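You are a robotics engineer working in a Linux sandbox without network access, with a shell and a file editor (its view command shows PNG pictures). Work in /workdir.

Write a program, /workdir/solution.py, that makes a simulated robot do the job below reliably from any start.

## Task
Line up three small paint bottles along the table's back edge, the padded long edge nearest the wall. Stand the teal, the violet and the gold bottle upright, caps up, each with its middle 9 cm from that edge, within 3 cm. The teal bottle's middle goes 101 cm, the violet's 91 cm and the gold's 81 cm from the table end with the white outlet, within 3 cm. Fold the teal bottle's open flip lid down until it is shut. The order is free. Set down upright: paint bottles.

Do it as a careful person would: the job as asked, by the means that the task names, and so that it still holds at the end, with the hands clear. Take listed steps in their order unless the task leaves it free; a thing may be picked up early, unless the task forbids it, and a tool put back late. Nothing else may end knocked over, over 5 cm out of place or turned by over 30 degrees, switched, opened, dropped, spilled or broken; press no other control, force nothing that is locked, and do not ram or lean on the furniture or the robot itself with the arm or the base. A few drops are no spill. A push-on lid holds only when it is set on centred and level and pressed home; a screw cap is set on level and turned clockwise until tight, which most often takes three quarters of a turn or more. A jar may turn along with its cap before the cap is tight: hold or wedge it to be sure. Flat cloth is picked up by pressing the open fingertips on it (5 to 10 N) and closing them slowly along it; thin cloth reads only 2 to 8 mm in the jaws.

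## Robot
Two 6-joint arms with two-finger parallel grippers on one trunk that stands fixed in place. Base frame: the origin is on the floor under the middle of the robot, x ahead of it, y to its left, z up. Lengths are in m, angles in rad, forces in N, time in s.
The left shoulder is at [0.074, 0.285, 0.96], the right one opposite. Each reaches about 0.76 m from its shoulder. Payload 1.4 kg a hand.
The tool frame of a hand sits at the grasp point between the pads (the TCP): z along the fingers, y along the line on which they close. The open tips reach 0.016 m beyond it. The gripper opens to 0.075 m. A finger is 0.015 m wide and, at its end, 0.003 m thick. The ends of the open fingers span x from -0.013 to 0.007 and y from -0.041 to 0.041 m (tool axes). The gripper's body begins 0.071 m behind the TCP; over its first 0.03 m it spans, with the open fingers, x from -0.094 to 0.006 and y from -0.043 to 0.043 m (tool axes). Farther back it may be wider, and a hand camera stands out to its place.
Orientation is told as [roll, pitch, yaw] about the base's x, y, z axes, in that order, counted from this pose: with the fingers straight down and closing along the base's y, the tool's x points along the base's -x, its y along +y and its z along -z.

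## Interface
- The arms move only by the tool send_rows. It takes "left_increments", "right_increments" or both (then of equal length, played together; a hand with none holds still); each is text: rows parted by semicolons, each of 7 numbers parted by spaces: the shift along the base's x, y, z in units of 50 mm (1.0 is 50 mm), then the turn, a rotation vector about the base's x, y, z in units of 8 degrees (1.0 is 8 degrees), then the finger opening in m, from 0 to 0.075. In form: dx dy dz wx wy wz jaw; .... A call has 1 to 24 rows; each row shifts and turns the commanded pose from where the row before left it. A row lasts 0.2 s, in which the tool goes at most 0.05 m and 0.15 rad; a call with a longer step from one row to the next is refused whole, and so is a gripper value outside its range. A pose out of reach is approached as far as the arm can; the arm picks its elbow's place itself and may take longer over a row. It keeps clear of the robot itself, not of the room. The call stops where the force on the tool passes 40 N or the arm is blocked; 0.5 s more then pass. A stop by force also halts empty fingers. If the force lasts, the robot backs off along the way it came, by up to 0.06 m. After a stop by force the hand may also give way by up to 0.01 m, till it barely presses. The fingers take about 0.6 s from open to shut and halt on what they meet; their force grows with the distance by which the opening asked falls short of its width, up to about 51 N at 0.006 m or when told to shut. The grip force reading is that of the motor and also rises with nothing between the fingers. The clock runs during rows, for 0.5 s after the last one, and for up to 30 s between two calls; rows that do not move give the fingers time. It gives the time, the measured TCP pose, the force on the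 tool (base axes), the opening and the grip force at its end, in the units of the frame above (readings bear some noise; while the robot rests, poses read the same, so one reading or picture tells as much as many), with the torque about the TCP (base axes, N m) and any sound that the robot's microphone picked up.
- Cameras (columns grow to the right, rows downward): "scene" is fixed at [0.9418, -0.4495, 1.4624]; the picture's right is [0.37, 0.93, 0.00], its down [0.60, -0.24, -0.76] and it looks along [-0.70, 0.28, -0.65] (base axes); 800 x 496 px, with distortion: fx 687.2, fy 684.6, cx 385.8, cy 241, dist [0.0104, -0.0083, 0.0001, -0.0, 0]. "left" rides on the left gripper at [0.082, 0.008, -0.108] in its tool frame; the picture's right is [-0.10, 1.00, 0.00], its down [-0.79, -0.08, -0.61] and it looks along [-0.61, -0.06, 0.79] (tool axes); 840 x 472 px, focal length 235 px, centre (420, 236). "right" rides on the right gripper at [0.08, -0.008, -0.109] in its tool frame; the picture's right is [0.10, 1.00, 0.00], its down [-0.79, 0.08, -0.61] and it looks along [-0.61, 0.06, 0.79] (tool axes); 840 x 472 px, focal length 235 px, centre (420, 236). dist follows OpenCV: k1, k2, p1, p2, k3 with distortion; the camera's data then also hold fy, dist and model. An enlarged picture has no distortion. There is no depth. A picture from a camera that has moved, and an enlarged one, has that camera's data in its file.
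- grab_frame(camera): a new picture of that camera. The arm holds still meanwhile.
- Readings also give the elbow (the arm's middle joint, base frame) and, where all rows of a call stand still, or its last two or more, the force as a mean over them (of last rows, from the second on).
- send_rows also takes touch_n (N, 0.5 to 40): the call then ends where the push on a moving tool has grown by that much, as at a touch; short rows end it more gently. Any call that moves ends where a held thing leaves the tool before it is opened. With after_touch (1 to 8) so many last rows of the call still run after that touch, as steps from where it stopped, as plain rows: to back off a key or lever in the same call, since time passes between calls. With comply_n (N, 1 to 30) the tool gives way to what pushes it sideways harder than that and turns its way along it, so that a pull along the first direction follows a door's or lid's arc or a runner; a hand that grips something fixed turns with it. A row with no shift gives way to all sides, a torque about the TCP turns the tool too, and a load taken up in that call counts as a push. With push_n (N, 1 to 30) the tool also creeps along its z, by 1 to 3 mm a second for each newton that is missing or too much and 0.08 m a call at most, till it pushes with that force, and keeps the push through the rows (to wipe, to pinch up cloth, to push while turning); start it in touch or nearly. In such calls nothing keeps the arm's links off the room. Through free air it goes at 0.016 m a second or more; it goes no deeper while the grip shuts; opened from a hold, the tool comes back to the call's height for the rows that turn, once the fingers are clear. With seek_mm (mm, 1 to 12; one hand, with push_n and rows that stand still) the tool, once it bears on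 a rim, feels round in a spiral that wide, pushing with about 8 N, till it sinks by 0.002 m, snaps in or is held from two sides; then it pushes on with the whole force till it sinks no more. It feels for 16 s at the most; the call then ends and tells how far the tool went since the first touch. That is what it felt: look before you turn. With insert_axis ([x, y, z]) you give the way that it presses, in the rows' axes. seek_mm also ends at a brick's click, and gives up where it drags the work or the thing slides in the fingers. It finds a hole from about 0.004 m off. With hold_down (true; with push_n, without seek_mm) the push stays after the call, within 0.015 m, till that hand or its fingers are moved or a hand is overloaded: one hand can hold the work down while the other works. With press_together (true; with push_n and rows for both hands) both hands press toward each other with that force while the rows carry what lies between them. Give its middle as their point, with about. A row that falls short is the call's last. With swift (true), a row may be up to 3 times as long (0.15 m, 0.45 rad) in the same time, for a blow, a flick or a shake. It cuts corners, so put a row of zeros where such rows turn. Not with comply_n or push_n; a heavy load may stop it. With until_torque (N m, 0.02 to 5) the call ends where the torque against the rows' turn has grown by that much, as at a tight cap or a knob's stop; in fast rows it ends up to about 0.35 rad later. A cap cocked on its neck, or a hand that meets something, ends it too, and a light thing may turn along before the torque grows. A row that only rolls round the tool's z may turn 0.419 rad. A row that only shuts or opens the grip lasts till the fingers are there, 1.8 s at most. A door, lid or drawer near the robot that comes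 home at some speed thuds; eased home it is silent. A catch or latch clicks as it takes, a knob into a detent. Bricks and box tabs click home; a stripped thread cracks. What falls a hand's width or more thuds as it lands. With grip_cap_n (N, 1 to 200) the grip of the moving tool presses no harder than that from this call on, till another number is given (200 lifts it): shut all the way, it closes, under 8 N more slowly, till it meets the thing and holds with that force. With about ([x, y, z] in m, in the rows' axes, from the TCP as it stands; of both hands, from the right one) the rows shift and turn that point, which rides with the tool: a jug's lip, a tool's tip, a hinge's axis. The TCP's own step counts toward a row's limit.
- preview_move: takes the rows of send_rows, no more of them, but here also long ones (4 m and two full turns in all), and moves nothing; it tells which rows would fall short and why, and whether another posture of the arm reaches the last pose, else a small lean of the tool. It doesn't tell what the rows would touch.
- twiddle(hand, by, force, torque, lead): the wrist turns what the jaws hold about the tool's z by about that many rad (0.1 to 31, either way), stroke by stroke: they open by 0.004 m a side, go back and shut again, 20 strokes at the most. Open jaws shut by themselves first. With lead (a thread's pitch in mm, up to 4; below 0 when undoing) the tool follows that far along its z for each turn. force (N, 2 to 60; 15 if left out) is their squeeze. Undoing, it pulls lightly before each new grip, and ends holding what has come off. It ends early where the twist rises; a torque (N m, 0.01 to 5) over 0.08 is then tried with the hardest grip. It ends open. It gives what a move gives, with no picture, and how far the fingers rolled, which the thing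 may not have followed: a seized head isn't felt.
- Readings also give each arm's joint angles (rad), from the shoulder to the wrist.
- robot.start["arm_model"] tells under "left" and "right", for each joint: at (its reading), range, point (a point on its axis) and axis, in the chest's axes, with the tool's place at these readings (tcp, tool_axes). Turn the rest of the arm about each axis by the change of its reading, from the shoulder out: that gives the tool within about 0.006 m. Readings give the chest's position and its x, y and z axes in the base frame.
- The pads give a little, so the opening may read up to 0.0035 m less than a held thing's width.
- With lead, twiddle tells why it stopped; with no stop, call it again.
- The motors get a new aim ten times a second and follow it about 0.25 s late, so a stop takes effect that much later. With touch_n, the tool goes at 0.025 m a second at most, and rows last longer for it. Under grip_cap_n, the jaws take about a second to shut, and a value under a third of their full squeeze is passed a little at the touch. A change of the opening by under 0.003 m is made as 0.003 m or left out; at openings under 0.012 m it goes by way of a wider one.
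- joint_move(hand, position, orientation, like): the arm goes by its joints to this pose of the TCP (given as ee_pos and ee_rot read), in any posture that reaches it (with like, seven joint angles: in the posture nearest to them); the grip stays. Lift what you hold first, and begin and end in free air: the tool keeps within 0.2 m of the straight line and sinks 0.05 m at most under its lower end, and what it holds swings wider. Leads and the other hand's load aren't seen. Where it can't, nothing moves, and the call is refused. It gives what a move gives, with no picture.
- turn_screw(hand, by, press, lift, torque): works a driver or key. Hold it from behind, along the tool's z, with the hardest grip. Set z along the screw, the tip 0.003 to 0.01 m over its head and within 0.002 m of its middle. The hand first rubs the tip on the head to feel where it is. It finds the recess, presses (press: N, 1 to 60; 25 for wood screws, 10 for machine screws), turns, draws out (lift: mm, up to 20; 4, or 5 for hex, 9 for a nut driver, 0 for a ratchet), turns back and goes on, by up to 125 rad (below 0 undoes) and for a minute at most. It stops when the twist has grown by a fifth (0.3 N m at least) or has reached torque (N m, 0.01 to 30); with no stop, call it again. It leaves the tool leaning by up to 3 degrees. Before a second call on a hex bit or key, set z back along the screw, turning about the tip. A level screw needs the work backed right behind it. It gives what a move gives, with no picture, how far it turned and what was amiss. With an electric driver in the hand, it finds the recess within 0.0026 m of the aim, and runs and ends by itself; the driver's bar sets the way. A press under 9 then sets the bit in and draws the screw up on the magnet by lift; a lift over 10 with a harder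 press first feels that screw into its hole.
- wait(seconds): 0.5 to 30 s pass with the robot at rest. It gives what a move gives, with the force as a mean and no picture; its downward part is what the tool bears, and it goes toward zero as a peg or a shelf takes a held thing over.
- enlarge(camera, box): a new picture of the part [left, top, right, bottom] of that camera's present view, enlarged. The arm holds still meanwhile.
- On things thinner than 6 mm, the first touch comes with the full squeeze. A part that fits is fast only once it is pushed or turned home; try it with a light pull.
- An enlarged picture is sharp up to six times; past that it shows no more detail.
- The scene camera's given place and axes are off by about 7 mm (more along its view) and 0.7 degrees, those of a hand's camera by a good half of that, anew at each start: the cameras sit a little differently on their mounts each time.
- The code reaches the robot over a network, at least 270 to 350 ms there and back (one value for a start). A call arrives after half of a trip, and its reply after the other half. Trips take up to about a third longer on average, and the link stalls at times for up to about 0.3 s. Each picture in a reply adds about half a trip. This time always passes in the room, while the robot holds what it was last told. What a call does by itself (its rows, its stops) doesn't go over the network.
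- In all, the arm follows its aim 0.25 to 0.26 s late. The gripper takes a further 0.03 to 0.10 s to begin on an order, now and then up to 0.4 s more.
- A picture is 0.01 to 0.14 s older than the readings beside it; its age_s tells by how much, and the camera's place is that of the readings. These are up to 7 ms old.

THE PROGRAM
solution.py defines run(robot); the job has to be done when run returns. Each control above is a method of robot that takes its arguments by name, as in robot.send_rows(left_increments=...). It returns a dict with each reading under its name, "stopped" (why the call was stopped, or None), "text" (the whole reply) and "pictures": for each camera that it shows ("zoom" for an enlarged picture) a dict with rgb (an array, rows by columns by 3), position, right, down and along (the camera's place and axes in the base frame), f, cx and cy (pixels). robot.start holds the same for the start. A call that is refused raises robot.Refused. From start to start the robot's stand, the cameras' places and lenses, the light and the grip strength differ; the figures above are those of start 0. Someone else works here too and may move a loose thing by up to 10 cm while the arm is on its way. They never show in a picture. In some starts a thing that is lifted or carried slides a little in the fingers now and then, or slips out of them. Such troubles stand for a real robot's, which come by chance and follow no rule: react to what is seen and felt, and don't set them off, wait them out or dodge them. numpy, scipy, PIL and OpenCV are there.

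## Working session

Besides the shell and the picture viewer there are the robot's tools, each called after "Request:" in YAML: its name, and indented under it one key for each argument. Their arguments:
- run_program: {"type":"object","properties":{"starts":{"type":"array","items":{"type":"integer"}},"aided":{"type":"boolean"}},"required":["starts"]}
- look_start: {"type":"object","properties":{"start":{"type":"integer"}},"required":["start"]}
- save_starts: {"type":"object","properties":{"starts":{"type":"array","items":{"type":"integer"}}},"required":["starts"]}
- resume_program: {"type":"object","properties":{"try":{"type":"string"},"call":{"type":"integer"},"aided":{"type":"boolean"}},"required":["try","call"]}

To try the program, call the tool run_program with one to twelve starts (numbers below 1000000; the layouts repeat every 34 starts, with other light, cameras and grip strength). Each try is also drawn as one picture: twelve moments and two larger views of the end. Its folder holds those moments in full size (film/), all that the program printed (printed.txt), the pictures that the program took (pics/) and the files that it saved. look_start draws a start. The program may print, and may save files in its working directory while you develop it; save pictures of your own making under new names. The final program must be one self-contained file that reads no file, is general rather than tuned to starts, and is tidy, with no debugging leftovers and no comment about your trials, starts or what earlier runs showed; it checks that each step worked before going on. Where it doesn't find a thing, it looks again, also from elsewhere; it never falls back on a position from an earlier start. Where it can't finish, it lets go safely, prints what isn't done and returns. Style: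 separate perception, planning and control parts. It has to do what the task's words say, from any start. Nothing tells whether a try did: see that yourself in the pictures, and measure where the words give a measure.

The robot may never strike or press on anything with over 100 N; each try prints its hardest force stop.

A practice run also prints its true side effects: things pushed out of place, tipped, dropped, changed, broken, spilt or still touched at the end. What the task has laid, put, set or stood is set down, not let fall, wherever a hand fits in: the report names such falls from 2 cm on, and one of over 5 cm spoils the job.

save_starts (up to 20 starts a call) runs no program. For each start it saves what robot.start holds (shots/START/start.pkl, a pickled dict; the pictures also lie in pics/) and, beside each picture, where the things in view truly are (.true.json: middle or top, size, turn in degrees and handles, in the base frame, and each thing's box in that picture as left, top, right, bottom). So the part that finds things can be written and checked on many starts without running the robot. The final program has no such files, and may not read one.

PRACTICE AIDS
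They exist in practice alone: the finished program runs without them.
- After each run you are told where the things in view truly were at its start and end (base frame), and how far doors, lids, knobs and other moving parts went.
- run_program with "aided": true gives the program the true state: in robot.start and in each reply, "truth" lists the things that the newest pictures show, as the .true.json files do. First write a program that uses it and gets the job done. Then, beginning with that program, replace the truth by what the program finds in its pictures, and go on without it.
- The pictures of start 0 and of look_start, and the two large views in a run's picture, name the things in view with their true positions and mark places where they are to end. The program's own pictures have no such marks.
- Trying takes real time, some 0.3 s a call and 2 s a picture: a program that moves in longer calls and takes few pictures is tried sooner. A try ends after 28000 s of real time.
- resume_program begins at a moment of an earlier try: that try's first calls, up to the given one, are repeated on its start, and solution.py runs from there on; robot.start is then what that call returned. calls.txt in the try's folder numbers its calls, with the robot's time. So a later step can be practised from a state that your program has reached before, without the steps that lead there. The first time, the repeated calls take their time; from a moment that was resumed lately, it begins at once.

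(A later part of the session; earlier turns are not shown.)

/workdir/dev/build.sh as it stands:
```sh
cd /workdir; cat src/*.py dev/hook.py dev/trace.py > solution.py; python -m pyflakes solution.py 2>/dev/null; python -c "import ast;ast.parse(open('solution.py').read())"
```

View /workdir/runs/025_start46368/film.png

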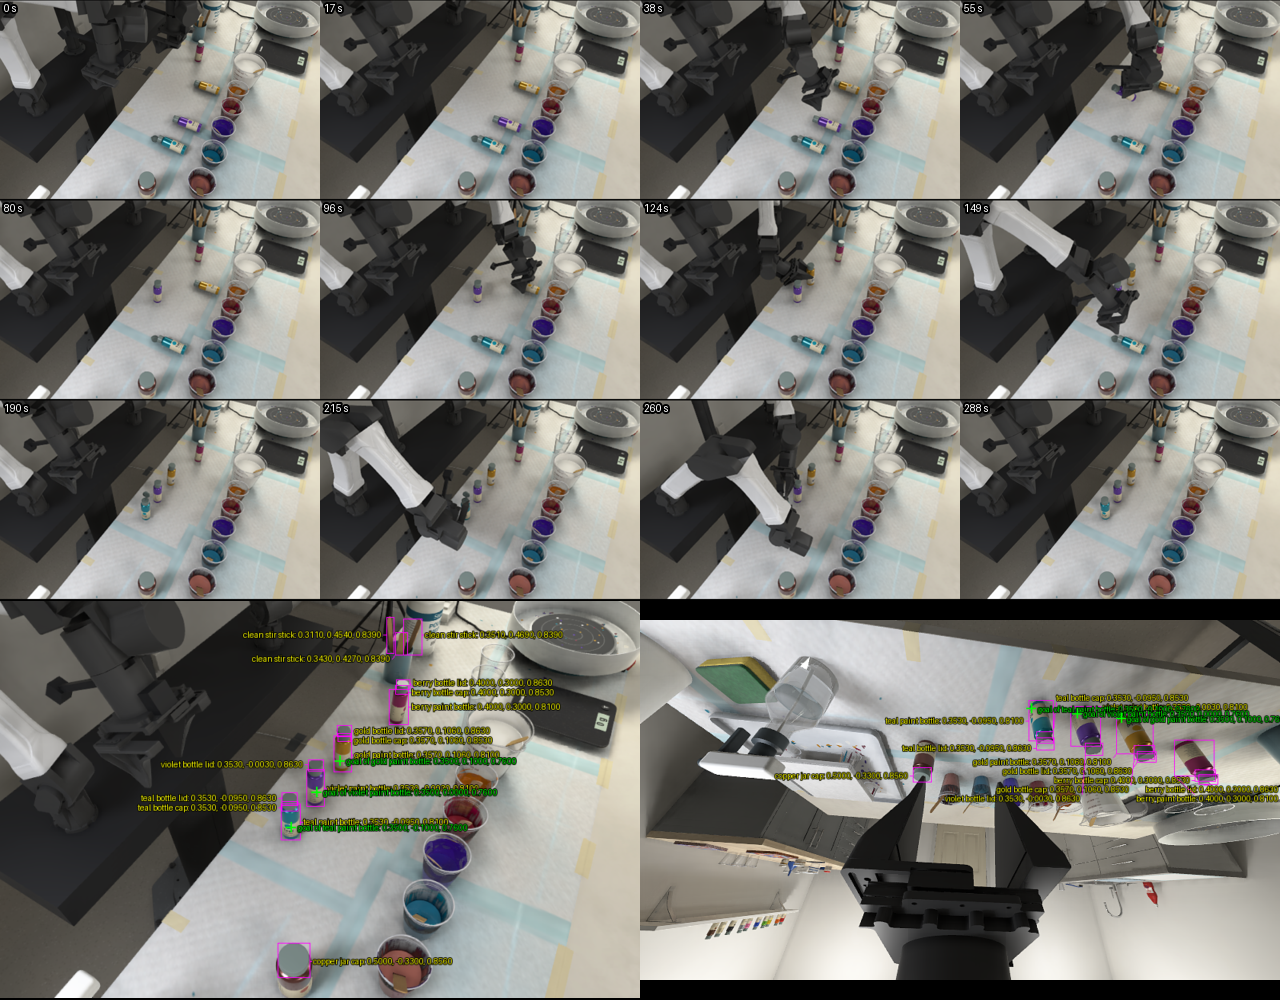

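Request:
run_program:
  starts: [3401,26422,170007,419746,680020,986024,102003,306009]
  aided: false

```text
start 3401: the program ran to its end; ended at 281 s after 140 calls; force stops 0; side effects: none; picture: runs/026_start3401/film.png
truly, at the start (base frame, m): teal paint bottle middle [0.547, -0.161, 0.779], turned 92.0 degrees; padded table back top [0.385, 0.0, 0.762], turned 90.0 degrees; teal bottle lid middle [0.482, -0.163, 0.765], turned to 87.5 degrees (shut 0.0, open 150.0); violet paint bottle middle [0.558, -0.057, 0.778], turned 94.0 degrees; gold paint bottle middle [0.555, 0.145, 0.778], turned 92.0 degrees; copper jar cap middle [0.55, -0.33, 0.856], turned 90.0 degrees; teal bottle cap middle [0.503, -0.162, 0.78], turned 92.0 degrees; copper paint jar middle [0.55, -0.33, 0.811], turned 90.0 degrees; violet bottle lid middle [0.505, -0.061, 0.778], turned to 0.0 degrees (shut 0.0, open 150.0); violet bottle cap middle [0.515, -0.06, 0.778], turned 94.0 degrees; water spray bottle middle [0.395, -0.533, 0.874], turned 90.0 degrees; gold bottle lid middle [0.501, 0.143, 0.778], turned to 0.0 degrees (shut 0.0, open 150.0); berry bottle lid middle [0.45, 0.3, 0.863], turned to -0.0 degrees (shut 0.0, open 150.0); gold bottle cap middle [0.511, 0.143, 0.778], turned 92.0 degrees; teal stir stick middle [0.677, -0.174, 0.831], turned -4.0 degrees; berry bottle cap middle [0.45, 0.3, 0.853], turned 90.0 degrees
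truly, at the end (base frame, m): teal paint bottle middle [0.404, -0.094, 0.81], turned -6.0 degrees; padded table back top [0.385, 0.0, 0.762], turned 90.0 degrees; teal bottle lid middle [0.404, -0.094, 0.863], turned to -0.0 degrees (shut 0.0, open 150.0); violet paint bottle middle [0.406, -0.001, 0.81], turned 152.0 degrees; gold paint bottle middle [0.407, 0.103, 0.81], turned -66.0 degrees; berry bottle lid middle [0.45, 0.3, 0.863], turned to -0.0 degrees (shut 0.0, open 150.0); berry bottle cap middle [0.45, 0.3, 0.853], turned 90.0 degrees; gold bottle lid middle [0.407, 0.103, 0.863], turned to -0.0 degrees (shut 0.0, open 150.0); gold bottle cap middle [0.407, 0.103, 0.853], turned -66.0 degrees; teal bottle cap middle [0.404, -0.094, 0.853], turned -6.0 degrees; clean stir stick middle [0.393, 0.427, 0.839], turned 21.0 degrees; clean stir stick middle [0.361, 0.454, 0.839], turned -99.0 degrees; berry paint bottle middle [0.45, 0.3, 0.81], turned 90.0 degrees; clean stir stick middle [0.401, 0.469, 0.839], turned 138.0 degrees; violet bottle lid middle [0.406, -0.001, 0.863], turned to -0.0 degrees (shut 0.0, open 150.0); stick pot middle [0.385, 0.45, 0.804], turned 90.0 degrees
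truly, parts that move: teal bottle lid turns from 0 (shut) to 150 (open) degrees: 87.5 at the start, -0 to 87.5 on the way, -0 at the end; violet bottle lid turns from 0 (shut) to 150 (open) degrees: 0 at the start, 0 to 0 on the way, -0 at the end; gold bottle lid turns from 0 (shut) to 150 (open) degrees: 0 at the start, 0 to 0 on the way, -0 at the end; berry bottle lid turns from 0 (shut) to 150 (open) degrees: -0 at the start, -0 to -0 on the way, -0 at the end; spray trigger turns from 0 (shut) to 20 (open) degrees: -0 at the start, -0 to -0 on the way, -0 at the end; medium pump slides from 0 (shut) to 18 (open) mm: -0 at the start, -0 to -0 on the way, -0 at the end
Done: the bottles stand in line, and the lid is shut.

start 26422: the program ran to its end; ended at 268 s after 135 calls; force stops 0; side effects: none; picture: runs/026_start26422/film.png
truly, at the start (base frame, m): teal paint bottle middle [0.547, -0.16, 0.779], turned 92.0 degrees; padded table back top [0.385, 0.0, 0.762], turned 90.0 degrees; teal bottle lid middle [0.482, -0.163, 0.765], turned to 87.5 degrees (shut 0.0, open 150.0); violet paint bottle middle [0.558, -0.057, 0.778], turned 94.0 degrees; gold paint bottle middle [0.554, 0.145, 0.778], turned 92.0 degrees; teal bottle cap middle [0.503, -0.162, 0.78], turned 92.0 degrees; copper jar cap middle [0.55, -0.33, 0.856], turned 90.0 degrees; copper paint jar middle [0.55, -0.33, 0.811], turned 90.0 degrees; violet bottle lid middle [0.505, -0.061, 0.778], turned to 0.0 degrees (shut 0.0, open 150.0); violet bottle cap middle [0.515, -0.06, 0.778], turned 94.0 degrees; gold bottle lid middle [0.501, 0.143, 0.778], turned to 0.0 degrees (shut 0.0, open 150.0); gold bottle cap middle [0.511, 0.144, 0.778], turned 92.0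 degrees; berry bottle lid middle [0.45, 0.3, 0.863], turned to -0.0 degrees (shut 0.0, open 150.0); water spray bottle middle [0.395, -0.532, 0.874], turned 90.0 degrees; berry bottle cap middle [0.45, 0.3, 0.853], turned 90.0 degrees; berry paint bottle middle [0.45, 0.3, 0.81], turned 90.0 degrees
truly, at the end (base frame, m): teal paint bottle middle [0.407, -0.096, 0.81], turned 4.0 degrees; padded table back top [0.385, 0.0, 0.762], turned 90.0 degrees; teal bottle lid middle [0.407, -0.096, 0.863], turned to -0.0 degrees (shut 0.0, open 150.0); violet paint bottle middle [0.405, 0.0, 0.81], turned 24.0 degrees; gold paint bottle middle [0.405, 0.102, 0.81], turned -55.0 degrees; berry bottle lid middle [0.45, 0.3, 0.863], turned to -0.0 degrees (shut 0.0, open 150.0); gold bottle lid middle [0.405, 0.102, 0.863], turned to -0.0 degrees (shut 0.0, open 150.0); berry bottle cap middle [0.45, 0.3, 0.853], turned 90.0 degrees; gold bottle cap middle [0.405, 0.102, 0.853], turned -55.0 degrees; teal bottle cap middle [0.407, -0.096, 0.853], turned 4.0 degrees; clean stir stick middle [0.393, 0.427, 0.839], turned 21.0 degrees; clean stir stick middle [0.361, 0.454, 0.839], turned -99.0 degrees; berry paint bottle middle [0.45, 0.3, 0.81], turned 90.0 degrees; clean stir stick middle [0.401, 0.469, 0.839], turned 138.0 degrees; violet bottle lid middle [0.405, 0.0, 0.863], turned to -0.0 degrees (shut 0.0, open 150.0); violet bottle cap middle [0.405, 0.0, 0.853], turned 24.0 degrees
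truly, parts that move: teal bottle lid turns from 0 (shut) to 150 (open) degrees: 87.5 at the start, -0 to 87.5 on the way, -0 at the end; violet bottle lid turns from 0 (shut) to 150 (open) degrees: 0 at the start, 0 to 0 on the way, -0 at the end; gold bottle lid turns from 0 (shut) to 150 (open) degrees: 0 at the start, 0 to 0 on the way, -0 at the end; berry bottle lid turns from 0 (shut) to 150 (open) degrees: -0 at the start, -0 to -0 on the way, -0 at the end; spray trigger turns from 0 (shut) to 20 (open) degrees: -0 at the start, -0 to -0 on the way, -0 at the end; medium pump slides from 0 (shut) to 18 (open) mm: -0 at the start, -0 to -0 on the way, -0 at the end
Done: the bottles stand in line, and the lid is shut.

start 170007: the program ran to its end; ended at 258 s after 136 calls; force stops 0; side effects: none; picture: runs/026_start170007/film.png
truly, at the start (base frame, m): teal paint bottle middle [0.547, -0.161, 0.779], turned 92.0 degrees; padded table back top [0.385, 0.0, 0.762], turned 90.0 degrees; teal bottle lid middle [0.482, -0.163, 0.765], turned to 87.5 degrees (shut 0.0, open 150.0); violet paint bottle middle [0.558, -0.057, 0.778], turned 94.0 degrees; gold paint bottle middle [0.555, 0.145, 0.778], turned 92.0 degrees; teal bottle cap middle [0.503, -0.162, 0.78], turned 92.0 degrees; copper jar cap middle [0.55, -0.33, 0.856], turned 90.0 degrees; berry bottle lid middle [0.45, 0.3, 0.863], turned to -0.0 degrees (shut 0.0, open 150.0); berry bottle cap middle [0.45, 0.3, 0.853], turned 90.0 degrees; gold bottle lid middle [0.501, 0.143, 0.778], turned to 0.0 degrees (shut 0.0, open 150.0); violet bottle lid middle [0.505, -0.061, 0.778], turned to 0.0 degrees (shut 0.0, open 150.0); copper paint jar middle [0.55, -0.33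, 0.811], turned 90.0 degrees; gold bottle cap middle [0.511, 0.143, 0.778], turned 92.0 degrees; violet bottle cap middle [0.515, -0.06, 0.778], turned 94.0 degrees; berry paint bottle middle [0.45, 0.3, 0.81], turned 90.0 degrees; teal stir stick middle [0.677, -0.174, 0.831], turned -4.0 degrees
truly, at the end (base frame, m): teal paint bottle middle [0.405, -0.094, 0.81], turned 5.0 degrees; padded table back top [0.385, 0.0, 0.762], turned 90.0 degrees; teal bottle lid middle [0.405, -0.094, 0.863], turned to -0.0 degrees (shut 0.0, open 150.0); violet paint bottle middle [0.406, 0.003, 0.81], turned 24.0 degrees; gold paint bottle middle [0.406, 0.108, 0.81], turned -55.0 degrees; berry bottle lid middle [0.45, 0.3, 0.863], turned to -0.0 degrees (shut 0.0, open 150.0); gold bottle lid middle [0.406, 0.108, 0.863], turned to -0.0 degrees (shut 0.0, open 150.0); berry bottle cap middle [0.45, 0.3, 0.853], turned 90.0 degrees; gold bottle cap middle [0.406, 0.108, 0.853], turned -55.0 degrees; teal bottle cap middle [0.405, -0.094, 0.853], turned 5.0 degrees; clean stir stick middle [0.393, 0.427, 0.839], turned 21.0 degrees; clean stir stick middle [0.361, 0.454, 0.839], turned -99.0 degrees; berry paint bottle middle [0.45, 0.3, 0.81], turned 90.0 degrees; clean stir stick middle [0.401, 0.469, 0.839], turned 138.0 degrees; violet bottle lid middle [0.406, 0.003, 0.863], turned to -0.0 degrees (shut 0.0, open 150.0); violet bottle cap middle [0.406, 0.003, 0.853], turned 24.0 degrees
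truly, parts that move: teal bottle lid turns from 0 (shut) to 150 (open) degrees: 87.5 at the start, -0 to 87.5 on the way, -0 at the end; berry bottle lid turns from 0 (shut) to 150 (open) degrees: -0 at the start, -0 to -0 on the way, -0 at the end; gold bottle lid turns from 0 (shut) to 150 (open) degrees: 0 at the start, 0 to 0 on the way, -0 at the end; violet bottle lid turns from 0 (shut) to 150 (open) degrees: 0 at the start, 0 to 0 on the way, -0 at the end; spray trigger turns from 0 (shut) to 20 (open) degrees: -0 at the start, -0 to -0 on the way, -0 at the end; medium pump slides from 0 (shut) to 18 (open) mm: -0 at the start, -0 to -0 on the way, -0 at the end
Done: the bottles stand in line, and the lid is shut.

start 419746: the program ran to its end; ended at 260 s after 132 calls; force stops 0; side effects: none; picture: runs/026_start419746/film.png
truly, at the start (base frame, m): teal paint bottle middle [0.547, -0.16, 0.779], turned 92.0 degrees; padded table back top [0.385, 0.0, 0.762], turned 90.0 degrees; teal bottle lid middle [0.482, -0.163, 0.765], turned to 87.5 degrees (shut 0.0, open 150.0); violet paint bottle middle [0.558, -0.057, 0.778], turned 94.0 degrees; gold paint bottle middle [0.554, 0.145, 0.778], turned 92.0 degrees; berry bottle lid middle [0.45, 0.3, 0.863], turned to -0.0 degrees (shut 0.0, open 150.0); teal bottle cap middle [0.503, -0.162, 0.78], turned 92.0 degrees; berry bottle cap middle [0.45, 0.3, 0.853], turned 90.0 degrees; gold bottle lid middle [0.501, 0.143, 0.778], turned to 0.0 degrees (shut 0.0, open 150.0); copper jar cap middle [0.55, -0.33, 0.856], turned 90.0 degrees; gold bottle cap middle [0.511, 0.144, 0.778], turned 92.0 degrees; berry paint bottle middle [0.45, 0.3, 0.81], turned 90.0 degrees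; copper paint jar middle [0.55, -0.33, 0.811], turned 90.0 degrees; violet bottle lid middle [0.505, -0.061, 0.778], turned to 0.0 degrees (shut 0.0, open 150.0); violet bottle cap middle [0.515, -0.06, 0.778], turned 94.0 degrees; water spray bottle middle [0.395, -0.532, 0.874], turned 90.0 degrees
truly, at the end (base frame, m): teal paint bottle middle [0.405, -0.098, 0.81], turned 3.0 degrees; padded table back top [0.385, 0.0, 0.762], turned 90.0 degrees; teal bottle lid middle [0.405, -0.098, 0.863], turned to -0.0 degrees (shut 0.0, open 150.0); violet paint bottle middle [0.407, -0.001, 0.81], turned 27.0 degrees; gold paint bottle middle [0.403, 0.103, 0.81], turned -54.0 degrees; berry bottle lid middle [0.45, 0.3, 0.863], turned to -0.0 degrees (shut 0.0, open 150.0); gold bottle lid middle [0.403, 0.103, 0.863], turned to -0.0 degrees (shut 0.0, open 150.0); berry bottle cap middle [0.45, 0.3, 0.853], turned 90.0 degrees; gold bottle cap middle [0.403, 0.103, 0.853], turned -54.0 degrees; teal bottle cap middle [0.405, -0.098, 0.853], turned 3.0 degrees; clean stir stick middle [0.393, 0.427, 0.839], turned 21.0 degrees; clean stir stick middle [0.361, 0.454, 0.839], turned -99.0 degrees; berry paint bottle middle [0.45, 0.3, 0.81], turned 90.0 degrees; clean stir stick middle [0.401, 0.469, 0.839], turned 138.0 degrees; violet bottle lid middle [0.407, -0.001, 0.863], turned to -0.0 degrees (shut 0.0, open 150.0); violet bottle cap middle [0.407, -0.001, 0.853], turned 27.0 degrees
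truly, parts that move: teal bottle lid turns from 0 (shut) to 150 (open) degrees: 87.5 at the start, -0 to 87.5 on the way, -0 at the end; berry bottle lid turns from 0 (shut) to 150 (open) degrees: -0 at the start, -0 to -0 on the way, -0 at the end; gold bottle lid turns from 0 (shut) to 150 (open) degrees: 0 at the start, 0 to 0 on the way, -0 at the end; violet bottle lid turns from 0 (shut) to 150 (open) degrees: 0 at the start, 0 to 0 on the way, -0 at the end; spray trigger turns from 0 (shut) to 20 (open) degrees: -0 at the start, -0 to -0 on the way, -0 at the end; medium pump slides from 0 (shut) to 18 (open) mm: -0 at the start, -0 to -0 on the way, -0 at the end
Done: the bottles stand in line, and the lid is shut.

start 680020: the program ran to its end; ended at 19 s after 9 calls; force stops 0; side effects: none; picture: runs/026_start680020/film.png
truly, at the start (base frame, m): teal paint bottle middle [0.547, -0.161, 0.779], turned 92.0 degrees; padded table back top [0.385, 0.0, 0.762], turned 90.0 degrees; teal bottle lid middle [0.482, -0.163, 0.765], turned to 87.5 degrees (shut 0.0, open 150.0); violet paint bottle middle [0.558, -0.057, 0.778], turned 94.0 degrees; gold paint bottle middle [0.555, 0.145, 0.778], turned 92.0 degrees; spray trigger middle [0.395, -0.564, 0.938], turned to -0.0 degrees (shut 0.0, open 20.0); water spray bottle middle [0.395, -0.533, 0.874], turned 90.0 degrees; sponge middle [0.415, -0.66, 0.778]; kitchen roll middle [0.395, -0.82, 0.877], turned 90.0 degrees; gold bottle lid middle [0.501, 0.143, 0.778], turned to 0.0 degrees (shut 0.0, open 150.0); gold bottle cap middle [0.511, 0.143, 0.778], turned 92.0 degrees; violet bottle lid middle [0.505, -0.061, 0.778], turned to 0.0 degrees (shut 0.0, open 150.0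); violet bottle cap middle [0.515, -0.06, 0.778], turned 94.0 degrees; berry bottle lid middle [0.45, 0.3, 0.863], turned to -0.0 degrees (shut 0.0, open 150.0); berry bottle cap middle [0.45, 0.3, 0.853], turned 90.0 degrees; copper jar cap middle [0.55, -0.33, 0.856], turned 90.0 degrees
truly, at the end (base frame, m): teal paint bottle middle [0.547, -0.161, 0.779], turned 92.0 degrees; padded table back top [0.385, 0.0, 0.762], turned 90.0 degrees; teal bottle lid middle [0.482, -0.163, 0.765], turned to 87.5 degrees (shut 0.0, open 150.0); violet paint bottle middle [0.558, -0.057, 0.778], turned 94.0 degrees; gold paint bottle middle [0.555, 0.145, 0.778], turned 92.0 degrees; clean stir stick middle [0.361, 0.454, 0.839], turned -99.0 degrees; clean stir stick middle [0.393, 0.427, 0.839], turned 21.0 degrees; clean stir stick middle [0.401, 0.469, 0.839], turned 138.0 degrees; copper jar cap middle [0.55, -0.33, 0.856], turned 90.0 degrees; pump collar middle [0.385, 0.6, 0.938], turned 90.0 degrees; spray trigger middle [0.395, -0.564, 0.938], turned to -0.0 degrees (shut 0.0, open 20.0); stick pot middle [0.385, 0.45, 0.804], turned 90.0 degrees; berry bottle lid middle [0.45, 0.3, 0.863], turned to -0.0 degrees (shut 0.0, open 150.0); medium pump middle [0.402, 0.6, 0.977], slid to -0.0 (shut 0.0, open 0.018); water spray bottle middle [0.395, -0.533, 0.874], turned 90.0 degrees; berry bottle cap middle [0.45, 0.3, 0.853], turned 90.0 degrees
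truly, parts that move: teal bottle lid turns from 0 (shut) to 150 (open) degrees: 87.5 at the start, 87.5 to 87.5 on the way, 87.5 at the end; spray trigger turns from 0 (shut) to 20 (open) degrees: -0 at the start, -0 to -0 on the way, -0 at the end; gold bottle lid turns from 0 (shut) to 150 (open) degrees: 0 at the start, 0 to 0 on the way, 0 at the end; violet bottle lid turns from 0 (shut) to 150 (open) degrees: 0 at the start, 0 to 0 on the way, 0 at the end; berry bottle lid turns from 0 (shut) to 150 (open) degrees: -0 at the start, -0 to -0 on the way, -0 at the end; medium pump slides from 0 (shut) to 18 (open) mm: -0 at the start, -0 to -0 on the way, -0 at the end
Stopping, since the left hand was stopped on its way.
Not done: the violet bottle wasn't found; the gold bottle wasn't found; the teal bottle wasn't found; the teal lid isn't shut.

start 986024: the program ran to its end; ended at 259 s after 134 calls; force stops 0; side effects: none; picture: runs/026_start986024/film.png
truly, at the start (base frame, m): teal paint bottle middle [0.547, -0.16, 0.779], turned 92.0 degrees; padded table back top [0.385, 0.0, 0.762], turned 90.0 degrees; teal bottle lid middle [0.482, -0.163, 0.765], turned to 87.5 degrees (shut 0.0, open 150.0); violet paint bottle middle [0.558, -0.057, 0.778], turned 94.0 degrees; gold paint bottle middle [0.554, 0.145, 0.778], turned 92.0 degrees; berry bottle lid middle [0.45, 0.3, 0.863], turned to -0.0 degrees (shut 0.0, open 150.0); berry bottle cap middle [0.45, 0.3, 0.853], turned 90.0 degrees; gold bottle lid middle [0.501, 0.143, 0.778], turned to 0.0 degrees (shut 0.0, open 150.0); gold bottle cap middle [0.511, 0.144, 0.778], turned 92.0 degrees; berry paint bottle middle [0.45, 0.3, 0.81], turned 90.0 degrees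; copper jar cap middle [0.55, -0.33, 0.856], turned 90.0 degrees; teal bottle cap middle [0.503, -0.162, 0.78], turned 92.0 degrees; violet bottle lid middle [0.505, -0.061, 0.778], turned to 0.0 degrees (shut 0.0, open 150.0); copper paint jar middle [0.55, -0.33, 0.811], turned 90.0 degrees; violet bottle cap middle [0.515, -0.06, 0.778], turned 94.0 degrees; water spray bottle middle [0.395, -0.532, 0.874], turned 90.0 degrees
truly, at the end (base frame, m): teal paint bottle middle [0.404, -0.093, 0.81], turned 5.0 degrees; padded table back top [0.385, 0.0, 0.762], turned 90.0 degrees; teal bottle lid middle [0.404, -0.093, 0.863], turned to -0.0 degrees (shut 0.0, open 150.0); violet paint bottle middle [0.408, 0.005, 0.81], turned 25.0 degrees; gold paint bottle middle [0.407, 0.108, 0.81], turned -55.0 degrees; berry bottle lid middle [0.45, 0.3, 0.863], turned to -0.0 degrees (shut 0.0, open 150.0); gold bottle lid middle [0.407, 0.108, 0.863], turned to -0.0 degrees (shut 0.0, open 150.0); berry bottle cap middle [0.45, 0.3, 0.853], turned 90.0 degrees; gold bottle cap middle [0.407, 0.108, 0.853], turned -55.0 degrees; teal bottle cap middle [0.404, -0.093, 0.853], turned 5.0 degrees; clean stir stick middle [0.393, 0.427, 0.839], turned 21.0 degrees; clean stir stick middle [0.361, 0.454, 0.839], turned -99.0 degrees; berry paint bottle middle [0.45, 0.3, 0.81], turned 90.0 degrees; clean stir stick middle [0.401, 0.469, 0.839], turned 138.0 degrees; violet bottle lid middle [0.408, 0.005, 0.863], turned to -0.0 degrees (shut 0.0, open 150.0); violet bottle cap middle [0.408, 0.005, 0.853], turned 25.0 degrees
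truly, parts that move: teal bottle lid turns from 0 (shut) to 150 (open) degrees: 87.5 at the start, -0 to 87.5 on the way, -0 at the end; berry bottle lid turns from 0 (shut) to 150 (open) degrees: -0 at the start, -0 to -0 on the way, -0 at the end; gold bottle lid turns from 0 (shut) to 150 (open) degrees: 0 at the start, 0 to 0 on the way, -0 at the end; violet bottle lid turns from 0 (shut) to 150 (open) degrees: 0 at the start, 0 to 0 on the way, -0 at the end; spray trigger turns from 0 (shut) to 20 (open) degrees: -0 at the start, -0 to -0 on the way, -0 at the end; medium pump slides from 0 (shut) to 18 (open) mm: -0 at the start, -0 to -0 on the way, -0 at the end
Done: the bottles stand in line, and the lid is shut.

start 102003: the program ran to its end; ended at 264 s after 136 calls; force stops 0; side effects: none; picture: runs/026_start102003/film.png
truly, at the start (base frame, m): teal paint bottle middle [0.497, -0.211, 0.779], turned 92.0 degrees; padded table back top [0.335, -0.05, 0.762], turned 90.0 degrees; teal bottle lid middle [0.432, -0.213, 0.765], turned to 87.5 degrees (shut 0.0, open 150.0); violet paint bottle middle [0.508, -0.107, 0.778], turned 94.0 degrees; gold paint bottle middle [0.505, 0.095, 0.778], turned 92.0 degrees; teal bottle cap middle [0.453, -0.212, 0.78], turned 92.0 degrees; copper jar cap middle [0.5, -0.38, 0.856], turned 90.0 degrees; violet bottle lid middle [0.455, -0.111, 0.778], turned to 0.0 degrees (shut 0.0, open 150.0); violet bottle cap middle [0.465, -0.11, 0.778], turned 94.0 degrees; gold bottle lid middle [0.451, 0.093, 0.778], turned to 0.0 degrees (shut 0.0, open 150.0); copper paint jar middle [0.5, -0.38, 0.811], turned 90.0 degrees; gold bottle cap middle [0.461, 0.093, 0.778], turned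 92.0 degrees; berry bottle lid middle [0.4, 0.25, 0.863], turned to -0.0 degrees (shut 0.0, open 150.0); berry bottle cap middle [0.4, 0.25, 0.853], turned 90.0 degrees; berry paint bottle middle [0.4, 0.25, 0.81], turned 90.0 degrees; teal stir stick middle [0.627, -0.224, 0.831], turned -4.0 degrees
truly, at the end (base frame, m): teal paint bottle middle [0.355, -0.146, 0.81], turned -7.0 degrees; padded table back top [0.335, -0.05, 0.762], turned 90.0 degrees; teal bottle lid middle [0.355, -0.146, 0.863], turned to -0.0 degrees (shut 0.0, open 150.0); violet paint bottle middle [0.356, -0.049, 0.81], turned 24.0 degrees; gold paint bottle middle [0.36, 0.053, 0.81], turned -63.0 degrees; teal bottle cap middle [0.355, -0.146, 0.853], turned -7.0 degrees; berry bottle lid middle [0.4, 0.25, 0.863], turned to -0.0 degrees (shut 0.0, open 150.0); berry bottle cap middle [0.4, 0.25, 0.853], turned 90.0 degrees; clean stir stick middle [0.343, 0.377, 0.839], turned 21.0 degrees; clean stir stick middle [0.311, 0.404, 0.839], turned -99.0 degrees; berry paint bottle middle [0.4, 0.25, 0.81], turned 90.0 degrees; violet bottle lid middle [0.356, -0.049, 0.863], turned to -0.0 degrees (shut 0.0, open 150.0); clean stir stick middle [0.351, 0.419, 0.839], turned 138.0 degrees; gold bottle lid middle [0.36, 0.053, 0.863], turned to -0.0 degrees (shut 0.0, open 150.0); violet bottle cap middle [0.356, -0.049, 0.853], turned 24.0 degrees; gold bottle cap middle [0.36, 0.053, 0.853], turned -63.0 degrees
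truly, parts that move: teal bottle lid turns from 0 (shut) to 150 (open) degrees: 87.5 at the start, -0 to 87.5 on the way, -0 at the end; violet bottle lid turns from 0 (shut) to 150 (open) degrees: 0 at the start, 0 to 0 on the way, -0 at the end; gold bottle lid turns from 0 (shut) to 150 (open) degrees: 0 at the start, 0 to 0 on the way, -0 at the end; berry bottle lid turns from 0 (shut) to 150 (open) degrees: -0 at the start, -0 to -0 on the way, -0 at the end; medium pump slides from 0 (shut) to 18 (open) mm: -0 at the start, -0 to -0 on the way, -0 at the end
Done: the bottles stand in line, and the lid is shut.

start 306009: the program ran to its end; ended at 276 s after 143 calls; force stops 0; side effects: none; picture: runs/026_start306009/film.png
truly, at the start (base frame, m): teal paint bottle middle [0.497, -0.211, 0.779], turned 92.0 degrees; padded table back top [0.335, -0.05, 0.762], turned 90.0 degrees; teal bottle lid middle [0.432, -0.213, 0.765], turned to 87.5 degrees (shut 0.0, open 150.0); violet paint bottle middle [0.508, -0.107, 0.778], turned 94.0 degrees; gold paint bottle middle [0.505, 0.095, 0.778], turned 92.0 degrees; berry bottle lid middle [0.4, 0.25, 0.863], turned to -0.0 degrees (shut 0.0, open 150.0); gold bottle lid middle [0.451, 0.093, 0.778], turned to 0.0 degrees (shut 0.0, open 150.0); berry bottle cap middle [0.4, 0.25, 0.853], turned 90.0 degrees; gold bottle cap middle [0.461, 0.093, 0.778], turned 92.0 degrees; teal bottle cap middle [0.453, -0.212, 0.78], turned 92.0 degrees; copper jar cap middle [0.5, -0.38, 0.856], turned 90.0 degrees; berry paint bottle middle [0.4, 0.25, 0.81], turned 90.0 degrees; violet bottle lid middle [0.455, -0.111, 0.778], turned to 0.0 degrees (shut 0.0, open 150.0); copper paint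 jar middle [0.5, -0.38, 0.811], turned 90.0 degrees; violet bottle cap middle [0.465, -0.11, 0.778], turned 94.0 degrees; water spray bottle middle [0.345, -0.583, 0.874], turned 90.0 degrees
truly, at the end (base frame, m): teal paint bottle middle [0.351, -0.146, 0.81], turned -5.0 degrees; padded table back top [0.335, -0.05, 0.762], turned 90.0 degrees; teal bottle lid middle [0.351, -0.146, 0.863], turned to -0.0 degrees (shut 0.0, open 150.0); violet paint bottle middle [0.356, -0.05, 0.81], turned 146.0 degrees; gold paint bottle middle [0.356, 0.049, 0.81], turned 147.0 degrees; teal bottle cap middle [0.351, -0.146, 0.853], turned -5.0 degrees; berry bottle lid middle [0.4, 0.25, 0.863], turned to -0.0 degrees (shut 0.0, open 150.0); berry bottle cap middle [0.4, 0.25, 0.853], turned 90.0 degrees; clean stir stick middle [0.343, 0.377, 0.839], turned 21.0 degrees; clean stir stick middle [0.311, 0.404, 0.839], turned -99.0 degrees; berry paint bottle middle [0.4, 0.25, 0.81], turned 90.0 degrees; violet bottle lid middle [0.356, -0.05, 0.863], turned to -0.0 degrees (shut 0.0, open 150.0); clean stir stick middle [0.351, 0.419, 0.839], turned 138.0 degrees; gold bottle lid middle [0.356, 0.05, 0.863], turned to -0.0 degrees (shut 0.0, open 150.0); violet bottle cap middle [0.356, -0.05, 0.853], turned 146.0 degrees; gold bottle cap middle [0.356, 0.049, 0.853], turned 147.0 degrees
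truly, parts that move: teal bottle lid turns from 0 (shut) to 150 (open) degrees: 87.5 at the start, -0 to 87.5 on the way, -0 at the end; berry bottle lid turns from 0 (shut) to 150 (open) degrees: -0 at the start, -0 to -0 on the way, -0 at the end; gold bottle lid turns from 0 (shut) to 150 (open) degrees: 0 at the start, 0 to 0 on the way, -0 at the end; violet bottle lid turns from 0 (shut) to 150 (open) degrees: 0 at the start, 0 to 0 on the way, -0 at the end; medium pump slides from 0 (shut) to 18 (open) mm: -0 at the start, -0 to -0 on the way, -0 at the end
Done: the bottles stand in line, and the lid is shut.
```

```bash
cd /workdir && ls -R runs/026_start680020 | head -50; cat runs/026_start680020/calls.txt; echo; head -14 runs/026_start3401/calls.txt; cat dev/trace.py dev/hook.py | head -120
```

```text
runs/026_start680020:
calls.txt
film
film.png
pics
printed.txt
solution.py

runs/026_start680020/film:
00_0s.png
01_0s.png
02_8s.png
03_8s.png
04_8s.png
05_8s.png
06_14s.png
07_14s.png
08_14s.png
09_14s.png
10_19s.png
11_19s.png

runs/026_start680020/pics:
000_left.json
000_left.png
000_right.json
000_right.png
000_scene.json
000_scene.png
004_left.json
004_left.png
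005_right.json
005_right.png
009_left.json
009_left.png
010_right.json
010_right.png
1 4.2 s send_rows
2 8.1 s send_rows
3 8.4 s grab_frame
4 9.1 s grab_frame
5 12.5 s send_rows
6 14.4 s send_rows
7 14.8 s grab_frame
8 15.5 s grab_frame
9 19.2 s send_rows

1 3.7 s send_rows
2 5.9 s send_rows
3 6.3 s grab_frame
4 7.0 s grab_frame
5 10.0 s send_rows
6 12.0 s send_rows
7 12.4 s grab_frame
8 13.3 s grab_frame
9 17.1 s send_rows
10 19.0 s send_rows
11 19.4 s grab_frame
12 21.4 s send_rows
13 21.7 s grab_frame
14 23.6 s send_rows


# ---- dev only: tracing ----
import time as _time
def _fmt(x):
    if isinstance(x, Bottle):
        t = REC.truth.get(x.colour + ' paint bottle')
        return '<%s m%s a%s L%.2f%s%s>' % (x.colour, x.middle, x.axis.round(2), x.likeness, '' if x.fold is None else ' fold%s gape%d' % (x.fold.round(2), x.gape),
                                         ' err%s tilt%s' % (((x.middle - t['centre']) * 1e3).round(0), t['tilt']) if t else '')
    if isinstance(x, Transfer): return '<T %.1f+%.1f %s %s %s -> %s>' % (x.cost, x.later, x.hand, x.bottle.colour, x.grasp, x.release)
    if isinstance(x, Hand): return x.name
    if isinstance(x, View): return 'view:%s' % x.hand
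    if isinstance(x, dict): return ' '.join(_fmt(v) for v in x.values())
    if isinstance(x, (list, tuple)): return '[' + ' '.join(_fmt(v) for v in x[:4]) + ']'
    if isinstance(x, np.ndarray) and x.ndim > 1: return '..%s' % x[-1]
    if isinstance(x, float): return '%.4f' % x
    return str(x)
def _trace(cls, name, args=True, more=None):
    f = getattr(cls, name)
    def g(self, *a, **k):
        n, t = REC.n, _time.process_time()
        try: r = f(self, *a, **k)
        except Trouble as e: print('#%d-%d %s TROUBLE %s' % (n, REC.n, name, e)); raise
        except Exception: print('Error', _tb.format_exc()); raise
        print('#%d-%d %s(%s) -> %s %s [%.1fs]' % (n, REC.n, name, ' '.join(_fmt(x) for x in a) if args is True else args(a) if args else '', _fmt(r), more(self) if more else '', _time.process_time() - t))
        return r
    setattr(cls, name, g)
_hand = lambda h: '%s at %s w%.4f' % (h.name, h.pose, h.read('grip_width'))
for _n in ('sight', 'sight_held', 'sight_from_side'): _trace(Eyes, _n, lambda a: a[0])
_trace(Eyes, 'find_all', False); _trace(Eyes, 'find_end')
_trace(Planner, 'stand', lambda a: a[0].colour); _trace(Planner, 'fetch', lambda a: a[0].colour)
for _n in ('move', 'set_jaw', 'lower', 'press'): _trace(Hand, _n, lambda a: _fmt(a[0]), _hand)
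_trace(Job, 'measure_table', False, lambda j: 'table %.4f edge %.4f end %.4f' % tuple(j.survey[k] for k in ('table', 'edge', 'end')))
_trace(Job, 'shut_lid', lambda a: '%.1f hold %s press %s %d %d' % (a[0].cost, a[0].hold, a[0].presser, a[0].heading, a[0].pitch)); _trace(Job, 'do', False, lambda j: 'table %.4f edge %.4f end %.4f clock %.0f' % (*(j.survey[k] for k in ('table', 'edge', 'end')), j.hands['left'].readings['clock']))
_trace(Job, 'transfer')


# ---- dev only ----
import pickle as _pk, sys as _sys, traceback as _tb
class _Rec:
    def __init__(s, robot):
        s.r = robot; s.start = robot.start; s.Refused = robot.Refused; s.f = open('calls.pkl', 'wb'); s.n = 0; s.truth = {}
        s.save('start', {}, robot.start)
    def save(s, name, kw, r):
        r = dict(r); P = {}
        for c, p in (r.get('pictures') or {}).items():
            p = dict(p); p['png'] = cv2.imencode('.png', p.pop('rgb')[:, :, ::-1])[1]; P[c] = p
        r['pictures'] = P; _pk.dump((name, kw, r), s.f); s.f.flush()
        s.truth.update({t['name']: t for t in r.get('truth') or []})
    def __getattr__(s, name):
        def call(**kw):
            s.n += 1
            try: r = getattr(s.r, name)(**kw)
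            except s.Refused as e:
                print('#%d REFUSED' % s.n, name, e); _pk.dump((name, kw, str(e)), s.f); raise
            s.save(name, kw, r)
            if r.get('stopped') or r.get('heard'): print('#%d' % s.n, name, 'stopped:', r.get('stopped'), 'heard:', r.get('heard'))
            return r
        return call
_run = run
def run(robot):
    global REC
    so = _sys.stdout; _sys.stdout = open('log.txt', 'w', buffering=1)
    np.set_printoptions(precision=3, suppress=True, linewidth=200)
    try:
        REC = _Rec(robot); _run(REC)
    except Exception:
        print(_tb.format_exc()); so.write('EXC ' + _tb.format_exc()[-300:])
    finally: _sys.stdout = so
```

View /workdir/runs/026_start680020/film.png

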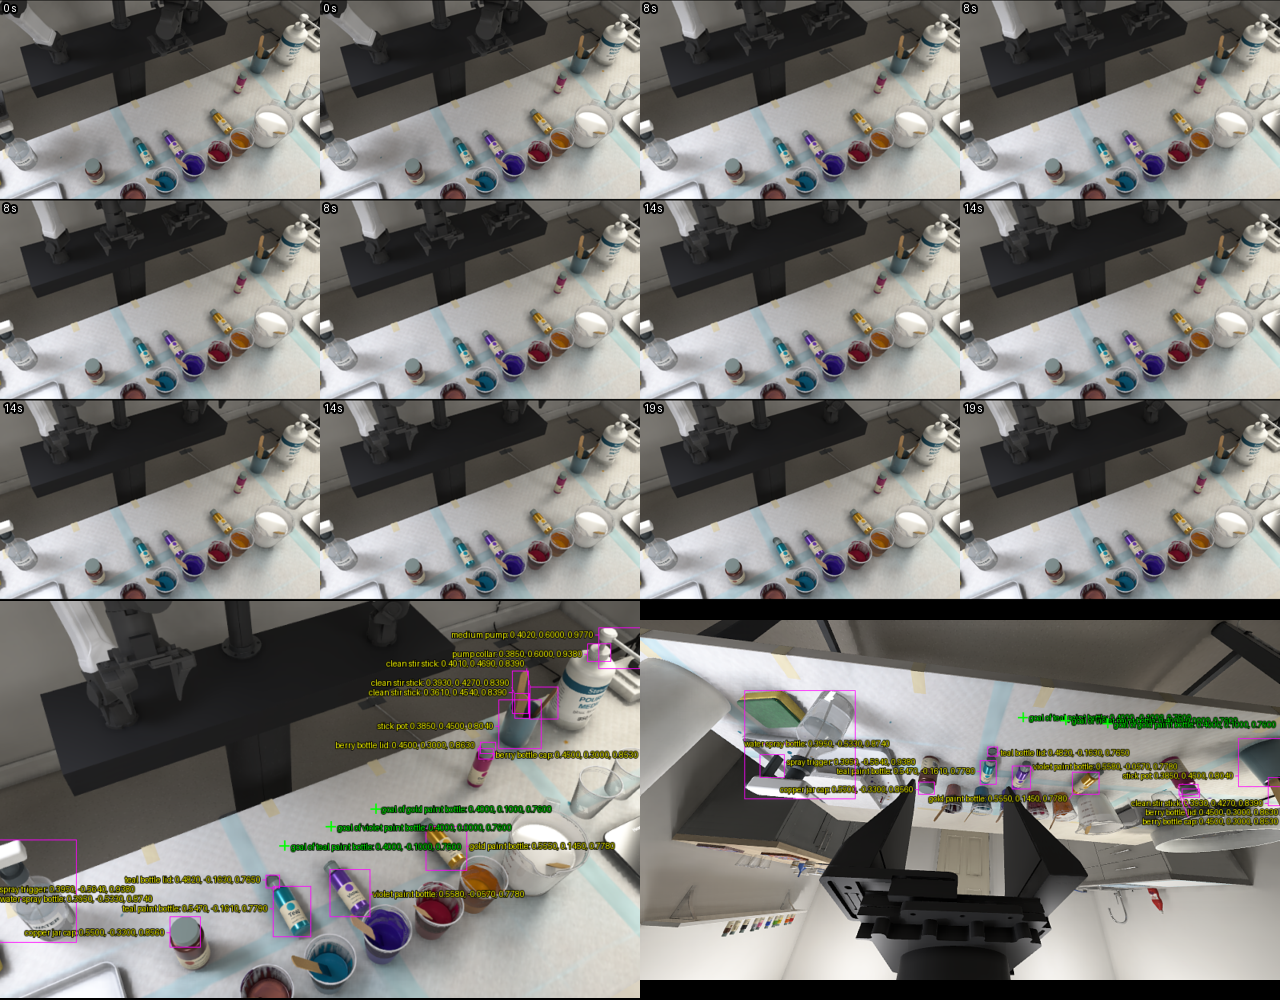

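```bash
cd /workdir && cp solution.py my/final_v1.py && sh dev/build.sh && wc -l solution.py
```

```text
1709 solution.py
```

Request:
run_program:
  starts: [680020]
  aided: true

```text
start 680020: the program ran to its end; ended at 20 s after 9 calls; force stops 0; side effects: none; picture: runs/027_start680020/film.png
truly, at the start (base frame, m): teal paint bottle middle [0.547, -0.161, 0.779], turned 92.0 degrees; padded table back top [0.385, 0.0, 0.762], turned 90.0 degrees; teal bottle lid middle [0.482, -0.163, 0.765], turned to 87.5 degrees (shut 0.0, open 150.0); violet paint bottle middle [0.558, -0.057, 0.778], turned 94.0 degrees; gold paint bottle middle [0.555, 0.145, 0.778], turned 92.0 degrees; spray trigger middle [0.395, -0.564, 0.938], turned to -0.0 degrees (shut 0.0, open 20.0); water spray bottle middle [0.395, -0.533, 0.874], turned 90.0 degrees; sponge middle [0.415, -0.66, 0.778]; kitchen roll middle [0.395, -0.82, 0.877], turned 90.0 degrees; gold bottle lid middle [0.501, 0.143, 0.778], turned to 0.0 degrees (shut 0.0, open 150.0); gold bottle cap middle [0.511, 0.143, 0.778], turned 92.0 degrees; violet bottle lid middle [0.505, -0.061, 0.778], turned to 0.0 degrees (shut 0.0, open 150.0); violet bottle cap middle [0.515, -0.06, 0.778], turned 94.0 degrees; berry bottle lid middle [0.45, 0.3, 0.863], turned to -0.0 degrees (shut 0.0, open 150.0); berry bottle cap middle [0.45, 0.3, 0.853], turned 90.0 degrees; copper jar cap middle [0.55, -0.33, 0.856], turned 90.0 degrees
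truly, at the end (base frame, m): teal paint bottle middle [0.547, -0.161, 0.779], turned 92.0 degrees; padded table back top [0.385, 0.0, 0.762], turned 90.0 degrees; teal bottle lid middle [0.482, -0.163, 0.765], turned to 87.5 degrees (shut 0.0, open 150.0); violet paint bottle middle [0.558, -0.057, 0.778], turned 94.0 degrees; gold paint bottle middle [0.555, 0.145, 0.778], turned 92.0 degrees; clean stir stick middle [0.361, 0.454, 0.839], turned -99.0 degrees; clean stir stick middle [0.393, 0.427, 0.839], turned 21.0 degrees; clean stir stick middle [0.401, 0.469, 0.839], turned 138.0 degrees; pump collar middle [0.385, 0.6, 0.938], turned 90.0 degrees; spray trigger middle [0.395, -0.564, 0.938], turned to -0.0 degrees (shut 0.0, open 20.0); copper jar cap middle [0.55, -0.33, 0.856], turned 90.0 degrees; stick pot middle [0.385, 0.45, 0.804], turned 90.0 degrees; medium pump middle [0.402, 0.6, 0.977], slid to -0.0 (shut 0.0, open 0.018); berry bottle lid middle [0.45, 0.3, 0.863], turned to -0.0 degrees (shut 0.0, open 150.0); water spray bottle middle [0.395, -0.533, 0.874], turned 90.0 degrees; berry bottle cap middle [0.45, 0.3, 0.853], turned 90.0 degrees
truly, parts that move: teal bottle lid turns from 0 (shut) to 150 (open) degrees: 87.5 at the start, 87.5 to 87.5 on the way, 87.5 at the end; spray trigger turns from 0 (shut) to 20 (open) degrees: -0 at the start, -0 to -0 on the way, -0 at the end; gold bottle lid turns from 0 (shut) to 150 (open) degrees: 0 at the start, 0 to 0 on the way, 0 at the end; violet bottle lid turns from 0 (shut) to 150 (open) degrees: 0 at the start, 0 to 0 on the way, 0 at the end; berry bottle lid turns from 0 (shut) to 150 (open) degrees: -0 at the start, -0 to -0 on the way, -0 at the end; medium pump slides from 0 (shut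) to 18 (open) mm: -0 at the start, -0 to -0 on the way, -0 at the end
```

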